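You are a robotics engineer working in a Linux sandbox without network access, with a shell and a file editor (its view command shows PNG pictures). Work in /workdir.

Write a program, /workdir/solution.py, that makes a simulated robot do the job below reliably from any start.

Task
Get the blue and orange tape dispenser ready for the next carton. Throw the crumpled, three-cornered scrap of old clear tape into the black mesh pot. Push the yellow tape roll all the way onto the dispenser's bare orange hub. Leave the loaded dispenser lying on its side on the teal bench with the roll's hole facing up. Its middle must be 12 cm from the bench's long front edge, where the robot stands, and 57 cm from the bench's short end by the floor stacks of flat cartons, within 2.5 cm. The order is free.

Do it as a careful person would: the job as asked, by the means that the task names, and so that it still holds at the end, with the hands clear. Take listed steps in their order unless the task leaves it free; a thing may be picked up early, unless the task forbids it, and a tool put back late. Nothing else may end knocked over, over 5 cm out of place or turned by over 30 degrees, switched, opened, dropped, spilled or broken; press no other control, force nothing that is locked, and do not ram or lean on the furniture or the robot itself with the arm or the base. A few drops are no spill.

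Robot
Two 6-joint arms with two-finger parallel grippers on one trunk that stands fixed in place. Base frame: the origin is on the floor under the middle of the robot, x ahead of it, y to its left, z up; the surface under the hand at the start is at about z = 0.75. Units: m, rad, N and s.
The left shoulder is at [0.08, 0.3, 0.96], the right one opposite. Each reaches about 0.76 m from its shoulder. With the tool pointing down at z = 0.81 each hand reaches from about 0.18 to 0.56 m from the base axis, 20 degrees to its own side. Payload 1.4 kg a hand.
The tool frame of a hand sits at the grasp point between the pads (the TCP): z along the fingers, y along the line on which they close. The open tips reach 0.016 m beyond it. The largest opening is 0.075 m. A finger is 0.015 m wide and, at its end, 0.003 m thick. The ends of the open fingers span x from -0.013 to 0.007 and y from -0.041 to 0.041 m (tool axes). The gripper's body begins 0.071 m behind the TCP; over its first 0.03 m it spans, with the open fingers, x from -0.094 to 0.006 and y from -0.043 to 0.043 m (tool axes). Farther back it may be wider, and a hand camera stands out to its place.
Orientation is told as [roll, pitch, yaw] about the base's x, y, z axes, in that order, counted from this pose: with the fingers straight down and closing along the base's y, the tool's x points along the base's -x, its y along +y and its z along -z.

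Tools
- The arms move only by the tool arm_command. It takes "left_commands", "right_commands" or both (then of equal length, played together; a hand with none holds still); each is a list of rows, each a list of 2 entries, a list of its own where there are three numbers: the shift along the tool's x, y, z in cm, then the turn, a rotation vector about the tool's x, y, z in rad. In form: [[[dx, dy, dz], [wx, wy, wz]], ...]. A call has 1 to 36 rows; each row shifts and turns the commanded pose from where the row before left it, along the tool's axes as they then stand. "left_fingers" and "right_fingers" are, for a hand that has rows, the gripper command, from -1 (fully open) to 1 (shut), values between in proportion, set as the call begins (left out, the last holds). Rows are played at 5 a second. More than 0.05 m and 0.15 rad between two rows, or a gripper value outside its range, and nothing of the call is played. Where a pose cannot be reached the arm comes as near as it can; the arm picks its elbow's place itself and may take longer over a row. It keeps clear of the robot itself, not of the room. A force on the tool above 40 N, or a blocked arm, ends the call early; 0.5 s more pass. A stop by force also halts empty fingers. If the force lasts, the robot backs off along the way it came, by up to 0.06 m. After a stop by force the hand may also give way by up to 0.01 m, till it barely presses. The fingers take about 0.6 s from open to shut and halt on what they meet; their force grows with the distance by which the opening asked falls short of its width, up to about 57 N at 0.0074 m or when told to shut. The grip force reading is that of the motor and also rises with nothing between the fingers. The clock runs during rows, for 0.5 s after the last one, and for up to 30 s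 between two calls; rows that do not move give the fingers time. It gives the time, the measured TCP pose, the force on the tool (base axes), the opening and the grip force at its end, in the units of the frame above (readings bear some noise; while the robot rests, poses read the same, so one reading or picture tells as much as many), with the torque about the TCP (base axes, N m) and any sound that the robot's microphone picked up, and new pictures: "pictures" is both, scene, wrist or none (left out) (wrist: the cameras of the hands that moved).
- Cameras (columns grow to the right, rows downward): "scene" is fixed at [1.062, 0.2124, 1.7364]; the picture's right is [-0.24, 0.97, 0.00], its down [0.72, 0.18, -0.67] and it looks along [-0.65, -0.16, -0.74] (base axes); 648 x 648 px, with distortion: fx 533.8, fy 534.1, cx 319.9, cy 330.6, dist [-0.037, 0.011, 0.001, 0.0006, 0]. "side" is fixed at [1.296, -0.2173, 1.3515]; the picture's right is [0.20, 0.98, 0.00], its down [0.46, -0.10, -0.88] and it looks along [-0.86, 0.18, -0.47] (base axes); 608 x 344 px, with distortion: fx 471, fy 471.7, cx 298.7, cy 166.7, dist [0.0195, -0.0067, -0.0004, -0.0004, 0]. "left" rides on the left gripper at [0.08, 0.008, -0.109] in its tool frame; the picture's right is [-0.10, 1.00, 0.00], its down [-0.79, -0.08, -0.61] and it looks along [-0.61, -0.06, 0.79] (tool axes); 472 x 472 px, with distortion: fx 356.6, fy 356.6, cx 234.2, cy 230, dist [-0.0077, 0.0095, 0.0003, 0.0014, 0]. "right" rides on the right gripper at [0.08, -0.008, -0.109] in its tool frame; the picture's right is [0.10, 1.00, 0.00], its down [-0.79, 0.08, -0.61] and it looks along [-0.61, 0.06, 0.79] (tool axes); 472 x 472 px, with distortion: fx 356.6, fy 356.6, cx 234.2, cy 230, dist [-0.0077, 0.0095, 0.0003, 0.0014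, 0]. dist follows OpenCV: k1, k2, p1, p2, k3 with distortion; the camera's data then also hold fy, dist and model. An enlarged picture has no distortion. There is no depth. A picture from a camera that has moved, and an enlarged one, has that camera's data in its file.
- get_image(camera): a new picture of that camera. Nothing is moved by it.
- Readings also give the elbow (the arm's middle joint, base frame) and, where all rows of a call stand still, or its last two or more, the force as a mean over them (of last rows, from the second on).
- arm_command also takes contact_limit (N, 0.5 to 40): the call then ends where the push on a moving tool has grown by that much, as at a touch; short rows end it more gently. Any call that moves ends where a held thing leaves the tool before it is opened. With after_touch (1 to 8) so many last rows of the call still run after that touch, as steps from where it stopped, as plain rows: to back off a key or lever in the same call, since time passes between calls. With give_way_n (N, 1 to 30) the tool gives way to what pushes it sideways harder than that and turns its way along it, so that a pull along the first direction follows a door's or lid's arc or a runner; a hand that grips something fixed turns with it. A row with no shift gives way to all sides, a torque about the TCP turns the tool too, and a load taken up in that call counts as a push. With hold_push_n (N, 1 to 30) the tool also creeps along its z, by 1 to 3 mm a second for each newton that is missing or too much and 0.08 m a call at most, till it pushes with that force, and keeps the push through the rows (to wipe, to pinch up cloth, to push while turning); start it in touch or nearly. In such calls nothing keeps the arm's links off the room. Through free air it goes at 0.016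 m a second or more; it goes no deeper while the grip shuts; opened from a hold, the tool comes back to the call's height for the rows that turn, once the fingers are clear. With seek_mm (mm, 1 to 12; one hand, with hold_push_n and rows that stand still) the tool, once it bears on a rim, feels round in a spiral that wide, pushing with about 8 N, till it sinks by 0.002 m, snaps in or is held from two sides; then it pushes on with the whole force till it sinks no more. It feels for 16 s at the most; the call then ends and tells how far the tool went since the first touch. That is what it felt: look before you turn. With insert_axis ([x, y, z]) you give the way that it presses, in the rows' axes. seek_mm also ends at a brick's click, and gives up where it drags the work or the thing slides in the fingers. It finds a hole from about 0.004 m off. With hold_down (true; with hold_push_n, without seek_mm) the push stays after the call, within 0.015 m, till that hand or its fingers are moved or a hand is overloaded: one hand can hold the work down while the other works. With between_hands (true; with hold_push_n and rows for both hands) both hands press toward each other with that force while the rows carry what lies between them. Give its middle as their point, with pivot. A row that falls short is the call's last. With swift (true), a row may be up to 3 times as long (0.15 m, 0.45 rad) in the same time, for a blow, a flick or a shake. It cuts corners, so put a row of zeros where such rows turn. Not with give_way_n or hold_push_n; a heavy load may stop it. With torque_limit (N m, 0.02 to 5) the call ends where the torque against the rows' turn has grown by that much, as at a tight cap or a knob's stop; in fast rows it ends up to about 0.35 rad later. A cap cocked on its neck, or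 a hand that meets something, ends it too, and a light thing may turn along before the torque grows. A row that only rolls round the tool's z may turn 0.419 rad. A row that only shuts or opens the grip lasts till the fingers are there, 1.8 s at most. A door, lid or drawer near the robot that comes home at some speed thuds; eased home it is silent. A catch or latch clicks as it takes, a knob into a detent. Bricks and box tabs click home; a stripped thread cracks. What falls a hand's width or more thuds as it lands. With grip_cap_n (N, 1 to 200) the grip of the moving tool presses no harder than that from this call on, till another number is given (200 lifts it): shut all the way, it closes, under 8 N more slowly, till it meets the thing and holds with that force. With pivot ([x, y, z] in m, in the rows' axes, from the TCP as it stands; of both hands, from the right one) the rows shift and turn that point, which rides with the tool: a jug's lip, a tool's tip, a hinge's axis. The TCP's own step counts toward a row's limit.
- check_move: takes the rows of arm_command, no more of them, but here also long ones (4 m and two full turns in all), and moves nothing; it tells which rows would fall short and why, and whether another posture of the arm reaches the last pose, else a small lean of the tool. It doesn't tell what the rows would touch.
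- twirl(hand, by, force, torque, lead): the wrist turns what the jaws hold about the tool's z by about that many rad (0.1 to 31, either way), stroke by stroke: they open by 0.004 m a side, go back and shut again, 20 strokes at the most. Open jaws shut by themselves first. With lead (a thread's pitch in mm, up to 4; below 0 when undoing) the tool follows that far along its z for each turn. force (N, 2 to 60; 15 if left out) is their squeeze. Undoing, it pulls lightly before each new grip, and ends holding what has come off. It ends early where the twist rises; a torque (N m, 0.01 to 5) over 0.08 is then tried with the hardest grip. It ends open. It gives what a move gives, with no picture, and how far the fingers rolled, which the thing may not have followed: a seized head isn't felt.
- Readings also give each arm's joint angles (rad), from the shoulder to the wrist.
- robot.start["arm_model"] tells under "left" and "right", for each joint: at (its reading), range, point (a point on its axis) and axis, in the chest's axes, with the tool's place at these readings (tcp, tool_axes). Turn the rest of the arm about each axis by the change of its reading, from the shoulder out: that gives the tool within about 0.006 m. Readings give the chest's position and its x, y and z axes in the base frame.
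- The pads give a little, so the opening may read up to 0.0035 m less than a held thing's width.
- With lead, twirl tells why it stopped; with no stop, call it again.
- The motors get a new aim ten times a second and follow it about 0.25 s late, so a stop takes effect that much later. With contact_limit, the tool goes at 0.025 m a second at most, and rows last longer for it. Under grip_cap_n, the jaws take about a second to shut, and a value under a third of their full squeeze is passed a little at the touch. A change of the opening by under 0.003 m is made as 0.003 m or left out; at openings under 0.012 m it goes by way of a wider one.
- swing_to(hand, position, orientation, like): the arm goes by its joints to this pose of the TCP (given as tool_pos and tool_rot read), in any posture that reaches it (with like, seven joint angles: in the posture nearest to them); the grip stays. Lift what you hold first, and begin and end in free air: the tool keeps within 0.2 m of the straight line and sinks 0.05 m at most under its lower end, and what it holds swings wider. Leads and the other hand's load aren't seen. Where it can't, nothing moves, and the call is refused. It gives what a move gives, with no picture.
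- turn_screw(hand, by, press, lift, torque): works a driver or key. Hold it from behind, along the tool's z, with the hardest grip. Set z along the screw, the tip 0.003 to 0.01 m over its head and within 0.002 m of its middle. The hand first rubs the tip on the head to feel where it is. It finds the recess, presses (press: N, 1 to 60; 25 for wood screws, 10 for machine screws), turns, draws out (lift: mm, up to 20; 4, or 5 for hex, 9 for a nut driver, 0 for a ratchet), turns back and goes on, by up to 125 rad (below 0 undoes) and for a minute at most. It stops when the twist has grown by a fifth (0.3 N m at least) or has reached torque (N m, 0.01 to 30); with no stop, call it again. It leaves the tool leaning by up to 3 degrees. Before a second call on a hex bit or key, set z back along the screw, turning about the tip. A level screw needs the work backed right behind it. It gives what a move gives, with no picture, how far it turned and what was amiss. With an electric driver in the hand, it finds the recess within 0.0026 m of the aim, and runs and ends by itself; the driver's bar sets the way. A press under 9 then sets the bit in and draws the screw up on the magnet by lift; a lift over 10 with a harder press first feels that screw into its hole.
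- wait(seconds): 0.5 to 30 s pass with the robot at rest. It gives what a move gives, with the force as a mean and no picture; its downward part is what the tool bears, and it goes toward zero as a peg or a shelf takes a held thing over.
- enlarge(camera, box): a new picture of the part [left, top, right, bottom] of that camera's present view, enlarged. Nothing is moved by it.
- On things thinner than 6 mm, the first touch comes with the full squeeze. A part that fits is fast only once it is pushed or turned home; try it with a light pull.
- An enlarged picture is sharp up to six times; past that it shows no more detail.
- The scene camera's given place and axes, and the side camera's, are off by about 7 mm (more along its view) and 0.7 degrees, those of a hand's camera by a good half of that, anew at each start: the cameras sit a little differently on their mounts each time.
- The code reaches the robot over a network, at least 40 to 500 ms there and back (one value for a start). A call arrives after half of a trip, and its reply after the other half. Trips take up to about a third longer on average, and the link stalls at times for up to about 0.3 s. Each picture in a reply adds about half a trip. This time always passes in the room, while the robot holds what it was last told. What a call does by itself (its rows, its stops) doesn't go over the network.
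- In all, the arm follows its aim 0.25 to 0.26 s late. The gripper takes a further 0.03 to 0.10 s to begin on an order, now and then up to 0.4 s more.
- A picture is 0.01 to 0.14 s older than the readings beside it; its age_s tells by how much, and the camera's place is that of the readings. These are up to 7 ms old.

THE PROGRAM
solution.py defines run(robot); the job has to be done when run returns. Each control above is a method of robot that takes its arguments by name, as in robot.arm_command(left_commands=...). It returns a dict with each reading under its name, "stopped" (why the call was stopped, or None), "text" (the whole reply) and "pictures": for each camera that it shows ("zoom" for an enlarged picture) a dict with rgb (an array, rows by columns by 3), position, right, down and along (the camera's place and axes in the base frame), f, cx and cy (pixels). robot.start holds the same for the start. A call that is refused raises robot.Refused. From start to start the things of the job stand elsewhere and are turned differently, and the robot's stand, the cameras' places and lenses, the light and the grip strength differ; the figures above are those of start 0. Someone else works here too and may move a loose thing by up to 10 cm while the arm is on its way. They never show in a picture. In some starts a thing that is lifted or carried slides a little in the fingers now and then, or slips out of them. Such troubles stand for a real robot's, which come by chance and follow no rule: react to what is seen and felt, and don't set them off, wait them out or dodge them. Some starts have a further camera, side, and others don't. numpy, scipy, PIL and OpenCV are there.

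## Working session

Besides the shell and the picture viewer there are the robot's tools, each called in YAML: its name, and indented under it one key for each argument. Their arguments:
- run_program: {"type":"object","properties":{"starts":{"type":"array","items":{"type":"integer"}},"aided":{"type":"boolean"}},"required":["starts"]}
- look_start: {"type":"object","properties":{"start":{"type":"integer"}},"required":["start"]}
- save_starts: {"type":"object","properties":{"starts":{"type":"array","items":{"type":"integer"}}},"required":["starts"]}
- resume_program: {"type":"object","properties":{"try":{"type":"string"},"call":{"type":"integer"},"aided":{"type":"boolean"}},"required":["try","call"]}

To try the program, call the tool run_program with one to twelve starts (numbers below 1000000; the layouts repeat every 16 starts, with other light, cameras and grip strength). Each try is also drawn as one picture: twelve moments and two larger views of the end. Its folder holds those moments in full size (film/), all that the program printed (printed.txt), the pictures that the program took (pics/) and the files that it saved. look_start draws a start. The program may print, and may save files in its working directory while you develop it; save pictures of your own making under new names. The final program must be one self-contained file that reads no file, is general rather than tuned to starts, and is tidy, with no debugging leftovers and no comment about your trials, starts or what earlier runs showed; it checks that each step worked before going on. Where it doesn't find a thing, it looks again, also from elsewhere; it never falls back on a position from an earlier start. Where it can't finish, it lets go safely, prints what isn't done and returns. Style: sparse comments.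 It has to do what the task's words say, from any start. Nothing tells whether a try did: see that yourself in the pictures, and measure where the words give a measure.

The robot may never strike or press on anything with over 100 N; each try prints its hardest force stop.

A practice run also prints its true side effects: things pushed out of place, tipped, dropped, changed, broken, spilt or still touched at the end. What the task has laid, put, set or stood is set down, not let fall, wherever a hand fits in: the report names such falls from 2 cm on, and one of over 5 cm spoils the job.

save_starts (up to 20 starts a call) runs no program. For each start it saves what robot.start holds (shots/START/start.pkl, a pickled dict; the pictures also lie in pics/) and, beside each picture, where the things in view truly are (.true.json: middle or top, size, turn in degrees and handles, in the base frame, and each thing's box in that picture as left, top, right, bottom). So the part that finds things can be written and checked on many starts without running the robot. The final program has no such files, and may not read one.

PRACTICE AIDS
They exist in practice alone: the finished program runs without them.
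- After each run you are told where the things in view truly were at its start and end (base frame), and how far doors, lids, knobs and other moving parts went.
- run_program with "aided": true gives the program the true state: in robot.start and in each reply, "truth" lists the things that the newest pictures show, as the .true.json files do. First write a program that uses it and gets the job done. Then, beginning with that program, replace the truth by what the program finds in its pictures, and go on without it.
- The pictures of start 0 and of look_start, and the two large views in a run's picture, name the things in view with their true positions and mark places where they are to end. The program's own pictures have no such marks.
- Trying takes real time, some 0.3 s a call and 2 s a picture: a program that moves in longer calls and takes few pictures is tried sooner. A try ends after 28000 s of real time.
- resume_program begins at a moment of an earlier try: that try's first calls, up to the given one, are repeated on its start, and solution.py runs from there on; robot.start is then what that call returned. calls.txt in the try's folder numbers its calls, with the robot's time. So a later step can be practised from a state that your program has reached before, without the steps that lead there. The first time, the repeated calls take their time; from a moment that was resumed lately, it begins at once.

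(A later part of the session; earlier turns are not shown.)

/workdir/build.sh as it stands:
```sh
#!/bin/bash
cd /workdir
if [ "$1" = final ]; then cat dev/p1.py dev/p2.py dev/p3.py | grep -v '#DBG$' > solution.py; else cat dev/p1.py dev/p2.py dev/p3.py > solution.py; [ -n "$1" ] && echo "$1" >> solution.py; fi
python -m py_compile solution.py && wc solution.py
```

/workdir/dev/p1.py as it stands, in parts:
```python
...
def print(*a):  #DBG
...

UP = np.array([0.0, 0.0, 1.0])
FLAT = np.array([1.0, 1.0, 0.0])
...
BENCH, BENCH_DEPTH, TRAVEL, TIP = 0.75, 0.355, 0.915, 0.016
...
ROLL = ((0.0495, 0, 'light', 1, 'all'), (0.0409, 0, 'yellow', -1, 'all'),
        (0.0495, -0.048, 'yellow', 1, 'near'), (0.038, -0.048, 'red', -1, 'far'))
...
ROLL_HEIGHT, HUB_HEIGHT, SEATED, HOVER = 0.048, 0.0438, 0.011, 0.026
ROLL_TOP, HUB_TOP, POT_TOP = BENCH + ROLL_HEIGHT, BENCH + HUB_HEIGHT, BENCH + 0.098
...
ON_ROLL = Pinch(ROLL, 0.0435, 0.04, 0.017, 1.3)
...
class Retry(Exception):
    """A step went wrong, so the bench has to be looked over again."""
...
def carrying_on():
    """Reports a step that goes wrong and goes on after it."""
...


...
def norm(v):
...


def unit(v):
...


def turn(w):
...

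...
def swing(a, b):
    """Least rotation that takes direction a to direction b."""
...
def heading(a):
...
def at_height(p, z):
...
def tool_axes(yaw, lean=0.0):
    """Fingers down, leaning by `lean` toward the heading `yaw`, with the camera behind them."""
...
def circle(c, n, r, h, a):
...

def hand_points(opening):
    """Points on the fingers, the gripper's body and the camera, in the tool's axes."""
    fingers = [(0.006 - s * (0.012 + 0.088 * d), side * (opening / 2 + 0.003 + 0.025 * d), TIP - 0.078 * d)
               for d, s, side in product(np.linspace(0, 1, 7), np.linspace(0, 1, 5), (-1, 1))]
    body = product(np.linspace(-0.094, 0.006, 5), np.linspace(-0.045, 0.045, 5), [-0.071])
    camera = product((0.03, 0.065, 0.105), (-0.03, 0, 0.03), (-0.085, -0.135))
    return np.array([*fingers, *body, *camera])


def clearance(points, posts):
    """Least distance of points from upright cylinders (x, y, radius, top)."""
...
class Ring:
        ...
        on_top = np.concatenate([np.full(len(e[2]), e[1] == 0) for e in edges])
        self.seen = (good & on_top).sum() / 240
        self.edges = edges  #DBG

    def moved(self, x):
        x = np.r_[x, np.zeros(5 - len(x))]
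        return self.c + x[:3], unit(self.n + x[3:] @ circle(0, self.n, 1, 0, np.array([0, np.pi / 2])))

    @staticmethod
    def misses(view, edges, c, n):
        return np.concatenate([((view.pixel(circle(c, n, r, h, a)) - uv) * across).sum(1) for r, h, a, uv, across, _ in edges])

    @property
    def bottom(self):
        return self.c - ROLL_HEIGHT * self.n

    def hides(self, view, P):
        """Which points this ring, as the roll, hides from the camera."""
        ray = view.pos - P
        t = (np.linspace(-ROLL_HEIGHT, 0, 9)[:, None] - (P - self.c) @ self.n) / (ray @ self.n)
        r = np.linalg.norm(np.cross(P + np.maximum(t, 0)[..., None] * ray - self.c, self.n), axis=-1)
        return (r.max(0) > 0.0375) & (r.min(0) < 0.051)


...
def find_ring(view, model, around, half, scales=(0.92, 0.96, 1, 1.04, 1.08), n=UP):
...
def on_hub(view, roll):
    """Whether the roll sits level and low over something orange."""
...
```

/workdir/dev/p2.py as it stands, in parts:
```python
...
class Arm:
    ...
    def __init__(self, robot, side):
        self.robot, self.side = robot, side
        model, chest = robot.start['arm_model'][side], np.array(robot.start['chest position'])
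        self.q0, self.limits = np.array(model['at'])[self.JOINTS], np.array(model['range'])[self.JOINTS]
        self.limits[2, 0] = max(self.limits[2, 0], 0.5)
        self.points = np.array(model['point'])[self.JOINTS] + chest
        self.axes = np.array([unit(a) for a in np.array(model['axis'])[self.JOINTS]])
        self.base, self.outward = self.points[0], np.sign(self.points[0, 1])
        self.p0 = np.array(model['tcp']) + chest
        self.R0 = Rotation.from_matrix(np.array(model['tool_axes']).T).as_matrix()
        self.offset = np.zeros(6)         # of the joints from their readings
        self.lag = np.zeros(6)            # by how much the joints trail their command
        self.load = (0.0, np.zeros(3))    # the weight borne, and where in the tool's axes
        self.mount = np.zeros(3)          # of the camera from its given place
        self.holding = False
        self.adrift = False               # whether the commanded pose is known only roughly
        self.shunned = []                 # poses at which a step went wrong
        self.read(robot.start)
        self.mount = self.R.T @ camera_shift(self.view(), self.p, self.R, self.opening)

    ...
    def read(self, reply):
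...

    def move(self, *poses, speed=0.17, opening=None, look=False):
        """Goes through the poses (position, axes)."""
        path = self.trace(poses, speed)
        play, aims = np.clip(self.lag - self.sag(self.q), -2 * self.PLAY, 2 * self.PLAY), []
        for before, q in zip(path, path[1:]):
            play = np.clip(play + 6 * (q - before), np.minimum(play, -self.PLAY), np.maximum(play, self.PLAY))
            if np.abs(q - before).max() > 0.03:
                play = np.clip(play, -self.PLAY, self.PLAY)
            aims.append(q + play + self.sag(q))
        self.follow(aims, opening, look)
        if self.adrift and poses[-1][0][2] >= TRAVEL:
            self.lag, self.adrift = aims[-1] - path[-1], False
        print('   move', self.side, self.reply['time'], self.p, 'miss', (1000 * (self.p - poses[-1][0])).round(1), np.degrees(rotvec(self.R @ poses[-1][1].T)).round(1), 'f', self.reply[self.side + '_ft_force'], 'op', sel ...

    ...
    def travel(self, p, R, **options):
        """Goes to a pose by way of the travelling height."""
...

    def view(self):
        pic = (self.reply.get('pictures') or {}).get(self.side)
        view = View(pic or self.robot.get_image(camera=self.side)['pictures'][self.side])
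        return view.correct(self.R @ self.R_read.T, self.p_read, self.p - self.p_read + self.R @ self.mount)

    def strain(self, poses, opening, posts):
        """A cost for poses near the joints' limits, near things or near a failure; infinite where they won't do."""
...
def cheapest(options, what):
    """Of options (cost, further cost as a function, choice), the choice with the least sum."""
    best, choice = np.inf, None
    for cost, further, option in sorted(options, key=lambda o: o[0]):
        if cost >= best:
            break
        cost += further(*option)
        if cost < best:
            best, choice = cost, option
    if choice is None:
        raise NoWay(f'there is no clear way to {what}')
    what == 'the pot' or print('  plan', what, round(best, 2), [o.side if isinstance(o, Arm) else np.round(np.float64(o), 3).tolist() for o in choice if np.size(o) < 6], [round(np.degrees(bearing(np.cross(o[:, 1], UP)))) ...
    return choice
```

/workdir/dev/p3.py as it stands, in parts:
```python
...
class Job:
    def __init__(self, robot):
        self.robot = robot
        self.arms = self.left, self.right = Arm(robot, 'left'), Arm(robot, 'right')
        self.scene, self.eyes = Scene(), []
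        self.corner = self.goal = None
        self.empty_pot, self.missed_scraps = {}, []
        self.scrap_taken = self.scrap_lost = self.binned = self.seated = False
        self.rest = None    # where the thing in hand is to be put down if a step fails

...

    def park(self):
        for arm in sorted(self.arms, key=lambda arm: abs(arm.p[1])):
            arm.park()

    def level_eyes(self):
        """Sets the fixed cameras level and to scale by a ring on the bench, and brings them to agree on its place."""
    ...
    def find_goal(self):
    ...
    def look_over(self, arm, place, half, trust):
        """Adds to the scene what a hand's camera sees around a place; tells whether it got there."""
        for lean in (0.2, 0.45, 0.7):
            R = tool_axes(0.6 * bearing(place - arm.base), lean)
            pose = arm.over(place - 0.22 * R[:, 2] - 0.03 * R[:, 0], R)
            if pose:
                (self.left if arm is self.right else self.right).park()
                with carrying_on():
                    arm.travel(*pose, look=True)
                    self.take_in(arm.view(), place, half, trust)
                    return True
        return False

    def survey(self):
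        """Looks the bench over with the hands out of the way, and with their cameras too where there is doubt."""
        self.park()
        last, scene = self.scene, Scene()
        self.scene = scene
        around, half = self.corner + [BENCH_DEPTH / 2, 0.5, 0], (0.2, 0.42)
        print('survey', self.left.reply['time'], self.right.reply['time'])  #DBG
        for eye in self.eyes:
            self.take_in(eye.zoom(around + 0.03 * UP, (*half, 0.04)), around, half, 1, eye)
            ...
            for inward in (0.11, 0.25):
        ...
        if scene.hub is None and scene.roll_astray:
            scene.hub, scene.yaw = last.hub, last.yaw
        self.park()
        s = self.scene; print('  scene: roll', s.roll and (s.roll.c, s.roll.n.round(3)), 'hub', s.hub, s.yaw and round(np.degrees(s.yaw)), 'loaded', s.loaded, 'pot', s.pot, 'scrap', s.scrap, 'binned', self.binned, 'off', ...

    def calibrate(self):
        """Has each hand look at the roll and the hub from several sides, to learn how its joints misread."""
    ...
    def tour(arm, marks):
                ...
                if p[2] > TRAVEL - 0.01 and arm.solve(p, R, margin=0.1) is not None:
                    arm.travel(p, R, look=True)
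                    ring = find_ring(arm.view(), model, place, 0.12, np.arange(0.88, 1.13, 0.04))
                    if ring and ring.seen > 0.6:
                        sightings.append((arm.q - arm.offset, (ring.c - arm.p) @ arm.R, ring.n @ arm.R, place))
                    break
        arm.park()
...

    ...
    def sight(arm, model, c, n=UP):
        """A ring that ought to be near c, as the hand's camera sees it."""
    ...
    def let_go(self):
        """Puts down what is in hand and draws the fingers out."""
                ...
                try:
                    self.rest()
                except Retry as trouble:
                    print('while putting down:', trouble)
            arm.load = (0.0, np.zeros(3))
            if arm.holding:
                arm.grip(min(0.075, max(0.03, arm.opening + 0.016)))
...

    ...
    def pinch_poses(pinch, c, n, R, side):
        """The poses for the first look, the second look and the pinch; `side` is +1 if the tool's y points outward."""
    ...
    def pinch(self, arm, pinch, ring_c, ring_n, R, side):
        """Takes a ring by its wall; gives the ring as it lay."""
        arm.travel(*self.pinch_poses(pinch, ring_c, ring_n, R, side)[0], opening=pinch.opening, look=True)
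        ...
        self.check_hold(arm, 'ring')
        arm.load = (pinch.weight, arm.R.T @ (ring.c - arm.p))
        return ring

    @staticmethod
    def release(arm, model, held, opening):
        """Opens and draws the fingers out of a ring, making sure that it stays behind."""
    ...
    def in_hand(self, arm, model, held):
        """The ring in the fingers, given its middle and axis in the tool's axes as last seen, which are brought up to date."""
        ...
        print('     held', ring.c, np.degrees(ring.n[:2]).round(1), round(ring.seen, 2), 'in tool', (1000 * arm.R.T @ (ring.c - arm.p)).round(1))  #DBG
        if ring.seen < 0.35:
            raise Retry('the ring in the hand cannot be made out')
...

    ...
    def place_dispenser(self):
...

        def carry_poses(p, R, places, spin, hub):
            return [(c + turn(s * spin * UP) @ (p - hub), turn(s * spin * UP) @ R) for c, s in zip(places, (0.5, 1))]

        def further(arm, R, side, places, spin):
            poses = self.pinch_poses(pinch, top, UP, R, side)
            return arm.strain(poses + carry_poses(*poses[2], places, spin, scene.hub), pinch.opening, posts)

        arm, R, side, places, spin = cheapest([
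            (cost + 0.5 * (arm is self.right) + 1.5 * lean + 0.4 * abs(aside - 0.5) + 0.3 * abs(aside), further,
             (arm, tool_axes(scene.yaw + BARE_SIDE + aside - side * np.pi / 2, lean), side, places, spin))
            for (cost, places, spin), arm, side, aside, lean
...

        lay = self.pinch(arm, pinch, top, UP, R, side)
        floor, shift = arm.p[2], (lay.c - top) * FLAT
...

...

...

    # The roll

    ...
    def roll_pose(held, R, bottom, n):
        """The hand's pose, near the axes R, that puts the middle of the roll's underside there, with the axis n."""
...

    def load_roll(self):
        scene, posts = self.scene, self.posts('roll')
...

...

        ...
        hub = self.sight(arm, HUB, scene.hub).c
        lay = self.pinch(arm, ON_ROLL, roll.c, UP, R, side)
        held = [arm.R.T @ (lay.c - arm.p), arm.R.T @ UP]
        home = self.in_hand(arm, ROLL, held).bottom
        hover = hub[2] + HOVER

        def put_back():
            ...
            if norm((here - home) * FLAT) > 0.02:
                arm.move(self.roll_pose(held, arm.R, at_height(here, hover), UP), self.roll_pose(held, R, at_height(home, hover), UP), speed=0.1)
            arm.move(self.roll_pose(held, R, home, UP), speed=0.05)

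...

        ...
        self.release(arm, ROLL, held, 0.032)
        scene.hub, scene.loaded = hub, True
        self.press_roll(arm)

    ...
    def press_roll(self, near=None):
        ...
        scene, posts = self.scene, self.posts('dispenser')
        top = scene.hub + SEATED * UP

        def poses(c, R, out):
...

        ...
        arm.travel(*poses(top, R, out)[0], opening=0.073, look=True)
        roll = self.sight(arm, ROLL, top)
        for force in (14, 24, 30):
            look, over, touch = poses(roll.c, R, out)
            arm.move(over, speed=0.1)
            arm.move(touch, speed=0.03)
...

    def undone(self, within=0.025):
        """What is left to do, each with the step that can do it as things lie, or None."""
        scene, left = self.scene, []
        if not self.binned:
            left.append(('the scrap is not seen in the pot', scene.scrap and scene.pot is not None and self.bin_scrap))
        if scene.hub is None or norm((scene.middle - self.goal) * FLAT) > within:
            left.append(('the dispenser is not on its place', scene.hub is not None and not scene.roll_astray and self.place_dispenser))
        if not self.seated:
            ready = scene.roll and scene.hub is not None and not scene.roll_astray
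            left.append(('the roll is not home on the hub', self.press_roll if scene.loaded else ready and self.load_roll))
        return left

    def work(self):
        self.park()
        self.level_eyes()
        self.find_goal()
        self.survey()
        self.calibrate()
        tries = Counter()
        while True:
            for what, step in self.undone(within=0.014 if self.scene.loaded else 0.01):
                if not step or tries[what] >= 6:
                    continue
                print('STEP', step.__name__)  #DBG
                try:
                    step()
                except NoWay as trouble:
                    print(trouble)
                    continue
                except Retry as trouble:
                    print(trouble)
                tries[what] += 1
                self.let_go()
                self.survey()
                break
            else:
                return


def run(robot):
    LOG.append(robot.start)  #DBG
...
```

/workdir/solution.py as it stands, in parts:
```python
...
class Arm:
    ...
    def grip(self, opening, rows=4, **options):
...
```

```bash
cd /workdir && python - <<'E'
def sub(f, a, b, n=1):
    s=open(f).read(); assert s.count(a)==n, (f, a, s.count(a)); open(f,'w').write(s.replace(a,b))
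def between(f, a, b, new):
    s=open(f).read(); i=s.index(a); j=s.index(b,i); open(f,'w').write(s[:i]+new+s[j:])
P1,P2,P3='dev/p1.py','dev/p2.py','dev/p3.py'
between(P3,"    @staticmethod\n    def roll_pose(","    def load_roll(",'')
s=open(P3).read().replace('self.roll_pose(','ring_pose('); open(P3,'w').write(s)
sub(P1,"def hand_points(",'''def ring_pose(held, R, bottom, n=UP):
    """The hand's pose, near the axes R, that puts the underside of the ring that it holds there, with the axis n."""
    R = swing(R @ held[1], n) @ R
    return bottom + ROLL_HEIGHT * n - R @ held[0], R


def hand_points(''')
between(P3,"        lay = self.pinch(arm, pinch, top, UP, R, side)","    # The roll",'''        lay, held = self.pinch(arm, pinch, top, UP, R, side)
        floor, shift = arm.p[2], (lay.c - top) * FLAT

        def pose(place, height, share, droop):
            return ring_pose(held, turn(share * spin * UP) @ R, at_height(place + shift, lay.bottom[2] + height),
                             unit(UP - droop * heading(scene.yaw + share * spin)))

        def set_down(p, R):
            arm.unload()
            arm.move((at_height(p, max(p[2], floor - 0.002)), R), speed=0.03)

        # The frame swings freely round the hub, so its heavy side is carried lowest.
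        self.rest = lambda: set_down(at_height(arm.p, floor), arm.R)
        arm.move(pose(top, 0.018, 0, 0.04), speed=0.04, look=True)
        self.in_hand(arm, pinch.model, held)
        arm.move(pose(via, 0.018, 0.5, 0.04), pose(end, 0.018, 1, 0.04), speed=0.07, look=True)
        self.in_hand(arm, pinch.model, held)
        set_down(*pose(end, -0.001, 1, 0))
        self.release(arm, pinch.model, held, pinch.opening)

''')
between(P3,"        def carry_poses(","        arm, R, side, places, spin = cheapest([",'''        def further(arm, R, side, places, spin):
            poses = self.pinch_poses(pinch, top, UP, R, side)
            turns = turn(spin / 2 * UP), turn(spin * UP)
            poses += [(c + Q @ (poses[2][0] - scene.hub), Q @ R) for c, Q in zip(places, turns)]
            return arm.strain(poses, pinch.opening, posts)

''')
sub(P3,"        arm, R, side, places, spin = cheapest([","        arm, R, side, (via, end), spin = cheapest([")
sub(P3,'''        """Takes a ring by its wall; gives the ring as it lay."""''','''        """Takes a ring by its wall; gives the ring as it lay, and its middle and axis in the tool's axes."""''')
sub(P3,'''        arm.load = (pinch.weight, arm.R.T @ (ring.c - arm.p))
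        return ring
''','''        held = [arm.R.T @ (ring.c - arm.p), arm.R.T @ ring.n]
        arm.load = (pinch.weight, held[0])
        self.in_hand(arm, pinch.model, held)
        return ring, held
''')
sub(P3,'''        lay = self.pinch(arm, ON_ROLL, roll.c, UP, R, side)
        held = [arm.R.T @ (lay.c - arm.p), arm.R.T @ UP]
        home = self.in_hand(arm, ROLL, held).bottom
        hover = hub[2] + HOVER
''','''        lay, held = self.pinch(arm, ON_ROLL, roll.c, UP, R, side)
        home, hover = lay.bottom, hub[2] + HOVER
''')
s=open(P3).read().replace("arm.load = (0.0, np.zeros(3))","arm.unload()"); open(P3,'w').write(s)
sub(P2,"            self.load = (0.0, np.zeros(3))\n","            self.unload()\n")
sub(P2,"    def move(self","    def unload(self):\n        self.load = (0.0, np.zeros(3))\n\n    def move(self")
sub(P3,"        if ring.seen < 0.35:","        if ring.seen < 0.25:")
sub(P3,"        scene.hub, scene.loaded = hub, True\n","        scene.hub, scene.loaded, roll.c = hub, True, hub + (SEATED + 0.005) * UP\n")
sub(P3,"        top = scene.hub + SEATED * UP\n","        top = scene.roll.c\n")
sub(P3,"        roll = self.sight(arm, ROLL, top)\n","        roll = self.sight(arm, ROLL, top)\n        if not on_hub(arm.view(), roll):\n            raise Retry('the roll is not on the hub')\n")
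sub(P3,"    def load_roll(self):",'''    def lay_roll(self):
        """Takes up a roll that has come to lean or to lie on something, and lays it flat on the bench."""
        roll, posts = self.scene.roll, self.posts('roll')
        home = at_height(roll.c if self.roll_home is None else self.roll_home, ROLL_TOP)
        spot = max([home, *circle(home, UP, 0.08, 0, np.arange(6.0))],
                   key=lambda c: min(0.07, clearance(c - UP, posts), c[0] - self.corner[0]))

        def further(arm, R, side, R_flat):
            poses = self.pinch_poses(ON_ROLL, roll.c, roll.n, R, side) + self.pinch_poses(ON_ROLL, spot, UP, R_flat, side)
            return arm.strain(poses, ON_ROLL.opening, posts)

        arm, R, side, R_flat = cheapest([
            (3 * lean + 0.5 * abs(spin), further,
             (arm, swing(UP, roll.n) @ tool_axes(yaw, lean), side, tool_axes(yaw + spin, lean)))
            for arm, side, yaw, lean, spin
            in product(self.arms, (1, -1), np.arange(16) * np.pi / 8, (0, 0.25, 0.5, 0.75), (0, 1.2, -1.2))], 'the fallen roll')

        lay, held = self.pinch(arm, ON_ROLL, roll.c, roll.n, R, side)
        taken, hover = (arm.p, R), max(HUB_TOP + HOVER, lay.bottom[2] + 0.03)
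        self.rest = lambda: arm.move((at_height(taken[0], arm.p[2]), R), taken, speed=0.08)
        arm.move((arm.p + 0.04 * UP, R), ring_pose(held, R_flat, at_height(lay.c, hover + 0.01)), speed=0.08, look=True)
        self.in_hand(arm, ROLL, held)
        arm.move(ring_pose(held, R_flat, at_height(spot, hover)), ring_pose(held, R_flat, at_height(spot, BENCH + 0.02)),
                 speed=0.1, look=True)
        self.rest = lambda: arm.move(ring_pose(held, R_flat, at_height(spot, BENCH)), speed=0.04)
        self.in_hand(arm, ROLL, held)
        arm.unload()
        self.rest()
        self.release(arm, ROLL, held, 0.032)

    def load_roll(self):''')
sub(P3,"        self.corner = self.goal = None\n","        self.corner = self.goal = self.roll_home = None\n")
sub(P3,"            scene.hub, scene.yaw = last.hub, last.yaw\n","            scene.hub, scene.yaw = last.hub, last.yaw\n        if scene.roll and not scene.loaded and not scene.roll_astray:\n            self.roll_home = scene.roll.c\n")
sub(P3,'''                    arm.travel(p, R, look=True)
                    ring = find_ring(arm.view(), model, place, 0.12, np.arange(0.88, 1.13, 0.04))
                    if ring and ring.seen > 0.6:
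                        sightings.append((arm.q - arm.offset, (ring.c - arm.p) @ arm.R, ring.n @ arm.R, place))
''','''                    with carrying_on():
                        arm.travel(p, R, look=True)
                        ring = find_ring(arm.view(), model, place, 0.12, np.arange(0.88, 1.13, 0.04))
                        if ring and ring.seen > 0.6:
                            sightings.append((arm.q - arm.offset, (ring.c - arm.p) @ arm.R, ring.n @ arm.R, place))
''')
sub(P3,'''                try:
                    self.rest()
                except Retry as trouble:
                    print('while putting down:', trouble)
''','''                with carrying_on():
                    self.rest()
''')
between(P3,"    def undone(","def run(robot)",'''    def undone(self, within=0.025):
        """What is left to do, each with the step that can do it as things lie, or None."""
        scene, left = self.scene, []
        found = scene.hub is not None
        if scene.roll_astray:
            left.append(('the roll has fallen', self.lay_roll))
        if not self.binned:
            left.append(('the scrap is not seen in the pot', scene.scrap and scene.pot is not None and self.bin_scrap))
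        if not found or norm((scene.middle - self.goal) * FLAT) > within:
            ready = found and not scene.roll_astray and (self.seated or not scene.loaded)
            left.append(('the dispenser is not on its place', ready and self.place_dispenser))
        if not self.seated:
            ready = found and scene.roll and not scene.roll_astray
            left.append(('the roll is not home on the hub', ready and (self.press_roll if scene.loaded else self.load_roll)))
        return left

    def attempt(self, what, step):
        """Tries a step; tells whether it could be begun."""
        if not step or self.tries[what] >= 7:
            return False
        print('STEP', step.__name__)  #DBG
        try:
            step()
        except (Retry, self.robot.Refused) as trouble:
            print(trouble)
            if isinstance(trouble, NoWay) and all(arm.parked for arm in self.arms):
                return False
            for arm in self.arms:
                arm.shunned.append((arm.p, arm.R))
        self.tries[what] += 1
        self.let_go()
        return True

    def work(self):
        self.park()
        self.level_eyes()
        self.find_goal()
        self.survey()
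        self.calibrate()
        idle = 0
        while idle < 2 and (left := self.undone(within=0.014 if self.scene.loaded else 0.01)):
            idle += not any(self.attempt(what, step) for what, step in left)
            self.survey()


''')
sub(P3,"        self.rest = None    # where","        self.tries = Counter()\n        self.rest = None    # where")
between(P2,"    def park(self):","    def view(self):",'''    @property
    def parked(self):
        return norm(self.p - self.home) < 0.02

    def park(self):
        for _ in range(3):
            if not self.parked:
                with carrying_on():
                    self.travel(self.home, tool_axes(0.87 * self.outward), speed=0.23)

''')
sub(P2,"        self.p0 = np.array(model['tcp'])","        self.home = self.base * FLAT + [0.16, 0.19 * self.outward, 0.96]\n        self.p0 = np.array(model['tcp'])")
sub(P2,"what == 'the pot' or print('  plan', what, round(best, 2), [o.side if isinstance(o, Arm) else np.round(np.float64(o), 3).tolist() for o in choice if np.size(o) < 6]","what == 'the pot' or print('  plan', what, round(best, 2), [o.side if isinstance(o, Arm) else np.round(np.float64(o), 3).tolist() for o in choice if np.size(o) < 6]")
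E
./build.sh && python t4.py 2>&1 | cut -c1-150
```

```text
 1415  9306 70933 solution.py
== 0
  plan the scrap 0.08 ['right', 0.0, 0.0] [0] [(0, np.float64(0.0))]
  plan the dispenser's place 1.07 ['left', 1.0, 0.0] [-30] [(17, np.float64(0.0))]
  plan the roll 0.43 ['left', 1.0] [-16, -16] [(9, np.float64(0.0)), (9, np.float64(0.0))]
!! there is no clear way to the roll on its hub
== 1
  plan the scrap 0.26 ['right', 0.0, 1.0] [106] [(0, np.float64(0.0))]
  plan the dispenser's place 1.21 ['left', 1.0, 0.0] [-16] [(17, np.float64(0.0))]
  plan the roll 0.43 ['left', 1.0] [-16, -16] [(9, np.float64(0.0)), (9, np.float64(0.0))]
!! there is no clear way to the roll on its hub
== 2
  plan the scrap 0.13 ['right', 0.0, 0.0] [100] [(0, np.float64(0.0))]
  plan the dispenser's place 0.82 ['left', 1.0, 0.0] [-1] [(17, np.float64(0.0))]
  plan the roll 0.43 ['left', 1.0] [-16, -16] [(9, np.float64(0.0)), (9, np.float64(0.0))]
!! there is no clear way to the roll on its hub
== 3
  plan the scrap 0.44 ['right', 0.2, 1.0] [54] [(11, np.float64(0.0))]
  plan the dispenser's place 1.54 ['left', 1.0, 0.0] [-16] [(17, np.float64(0.0))]
   time 1.1
  plan the roll 0.44 ['left', 1.0] [-16, -16] [(9, np.float64(0.0)), (9, np.float64(0.0))]
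!! there is no clear way to the roll on its hub
== 4
  plan the scrap 0.21 ['right', 0.0, 0.0] [105] [(0, np.float64(0.0))]
  plan the dispenser's place 0.49 ['left', 1.0, 0.0] [-30] [(9, np.float64(0.0))]
  plan the roll 0.41 ['left', 1.0] [-16, -16] [(9, np.float64(0.0)), (9, np.float64(0.0))]
!! there is no clear way to the roll on its hub
== 5
  plan the scrap 1.99 ['right', -0.4, 0.0] [37] [(24, np.float64(-0.09))]
  plan the dispenser's place 1.06 ['left', 1.0, 0.0] [-30] [(17, np.float64(0.0))]
  plan the roll 0.11 ['left', 1.0] [-16, -16] [(0, np.float64(0.0)), (0, np.float64(0.0))]
!! there is no clear way to the roll on its hub
== 6
  plan the scrap 0.37 ['right', 0.0, 0.0] [41] [(6, np.float64(-0.1))]
  plan the dispenser's place 1.21 ['left', 1.0, 0.0] [-30] [(9, np.float64(0.0))]
  plan the roll 0.44 ['left', 1.0] [-16, -16] [(9, np.float64(0.0)), (9, np.float64(0.0))]
!! there is no clear way to the roll on its hub
== 7
  plan the scrap 0.16 ['right', 0.0, 1.0] [37] [(0, np.float64(0.0))]
  plan the dispenser's place 1.25 ['left', 1.0, 0.0] [-44] [(17, np.float64(0.0))]
  plan the roll 0.44 ['left', 1.0] [-16, -16] [(9, np.float64(0.0)), (9, np.float64(0.0))]
!! there is no clear way to the roll on its hub
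== 8
  plan the scrap 0.1 ['right', 0.0, 1.0] [56] [(0, np.float64(0.0))]
  plan the dispenser's place 0.68 ['left', 1.0, 0.0] [-1] [(17, np.float64(0.0))]
  plan the roll 0.41 ['left', 1.0] [-16, -16] [(9, np.float64(0.0)), (9, np.float64(0.0))]
!! there is no clear way to the roll on its hub
== 9
  plan the scrap 0.8 ['right', 0.0, 0.0] [104] [(6, np.float64(-0.1))]
  plan the dispenser's place 0.99 ['left', 1.0, 0.0] [-30] [(17, np.float64(0.0))]
  plan the roll 0.41 ['left', 1.0] [-16, -16] [(9, np.float64(0.0)), (9, np.float64(0.0))]
!! there is no clear way to the roll on its hub
== 10
  plan the scrap 0.32 ['right', 0.1, 1.0] [-13] [(6, np.float64(0.0))]
  plan the dispenser's place 1.09 ['left', 1.0, 0.0] [-1] [(26, np.float64(0.0))]
  plan the roll 0.43 ['left', 1.0] [-16, -16] [(9, np.float64(0.0)), (9, np.float64(0.0))]
!! there is no clear way to the roll on its hub
== 11
  plan the scrap 1.98 ['right', 0.1, 1.0] [0] [(8, np.float64(-0.1))]
   time 1.2
  plan the dispenser's place 0.67 ['left', 1.0, 0.0] [-16] [(17, np.float64(0.0))]
  plan the roll 0.51 ['left', 1.0] [-16, -16] [(9, np.float64(0.0)), (9, np.float64(0.0))]
!! there is no clear way to the roll on its hub
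== 12
  plan the scrap 0.78 ['right', -0.2, 0.0] [120] [(11, np.float64(0.0))]
   time 1.1
  plan the dispenser's place 0.92 ['left', 1.0, 0.0] [-44] [(17, np.float64(0.0))]
  plan the roll 0.18 ['left', 1.0] [-16, -16] [(0, np.float64(0.0)), (0, np.float64(0.0))]
!! there is no clear way to the roll on its hub
== 13
  plan the scrap 0.9 ['right', -0.2, 0.0] [-49] [(11, np.float64(0.0))]
   time 1.2
  plan the dispenser's place 1.06 ['left', 1.0, 0.0] [-59] [(17, np.float64(0.0))]
  plan the roll 0.32 ['left', 1.0] [-16, -16] [(0, np.float64(0.0)), (0, np.float64(0.0))]
!! there is no clear way to the roll on its hub
== 14
  plan the scrap 0.07 ['right', 0.0, 1.0] [52] [(0, np.float64(0.0))]
  plan the dispenser's place 1.07 ['left', 1.0, 0.0] [-16] [(17, np.float64(0.0))]
  plan the roll 0.41 ['left', 1.0] [-16, -16] [(9, np.float64(0.0)), (9, np.float64(0.0))]
!! there is no clear way to the roll on its hub
== 15
  plan the scrap 0.7 ['right', 0.1, 1.0] [-5] [(6, np.float64(0.0))]
  plan the dispenser's place 0.7 ['left', 1.0, 0.0] [-44] [(9, np.float64(0.0))]
  plan the roll 0.11 ['left', 1.0] [-16, -16] [(0, np.float64(0.0)), (0, np.float64(0.0))]
!! there is no clear way to the roll on its hub
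```

```bash
cd /workdir && cat > dev/e8.py <<'E'

class Exp(Job):
    def true(self, tag):
        r = self.robot.get_image(camera='scene')
        T = {t['name']: t for t in r.get('truth') or [] if 'centre' in t}
        print(' TRUTH', tag, {k: (T[k]['centre'], T[k].get('yaw'), T[k].get('tilt')) for k in ('new tape roll', 'tape hub') if k in T})

    def drop(self, off):
        scene = self.scene
        def aim_roll(arm, held, R, hub):
            arm.move(ring_pose(held, R, hub + off + HOVER * UP), speed=0.1)
            arm.unload(); self.rest = None
            arm.grip(0.04)
            self.robot.wait(seconds=1)
            raise Retry('dropped')
        self.aim_roll = aim_roll
        self.attempt('drop', self.load_roll); self.tries.clear()
        for arm in self.arms: arm.shunned = []
        del self.aim_roll

    def work(self):
        self.park(); self.level_eyes(); self.find_goal(); self.survey(); self.calibrate()
        self.attempt('a', self.place_dispenser); self.survey()
        rng = np.random.default_rng(int(1e6 * self.goal[0]) % 1000)
        for k in range(3):
            r, a = rng.uniform(0.015, 0.085), rng.uniform(0, np.pi) if k != 1 else rng.uniform(-np.pi, np.pi)
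            print('DROP', round(1000 * r), round(np.degrees(a)))
            self.drop(r * heading(a)); self.survey(); self.true('dropped')
            for _ in range(2):
                if self.scene.roll_astray:
                    self.attempt('lay', self.lay_roll); self.survey(); self.true('laid')
            if not self.scene.roll or self.scene.roll_astray or self.scene.loaded:
                print('STUCK'); return
Job = Exp
E
./build.sh && cat dev/e8.py >> solution.py
```

```text
 1415  9306 70933 solution.py
```

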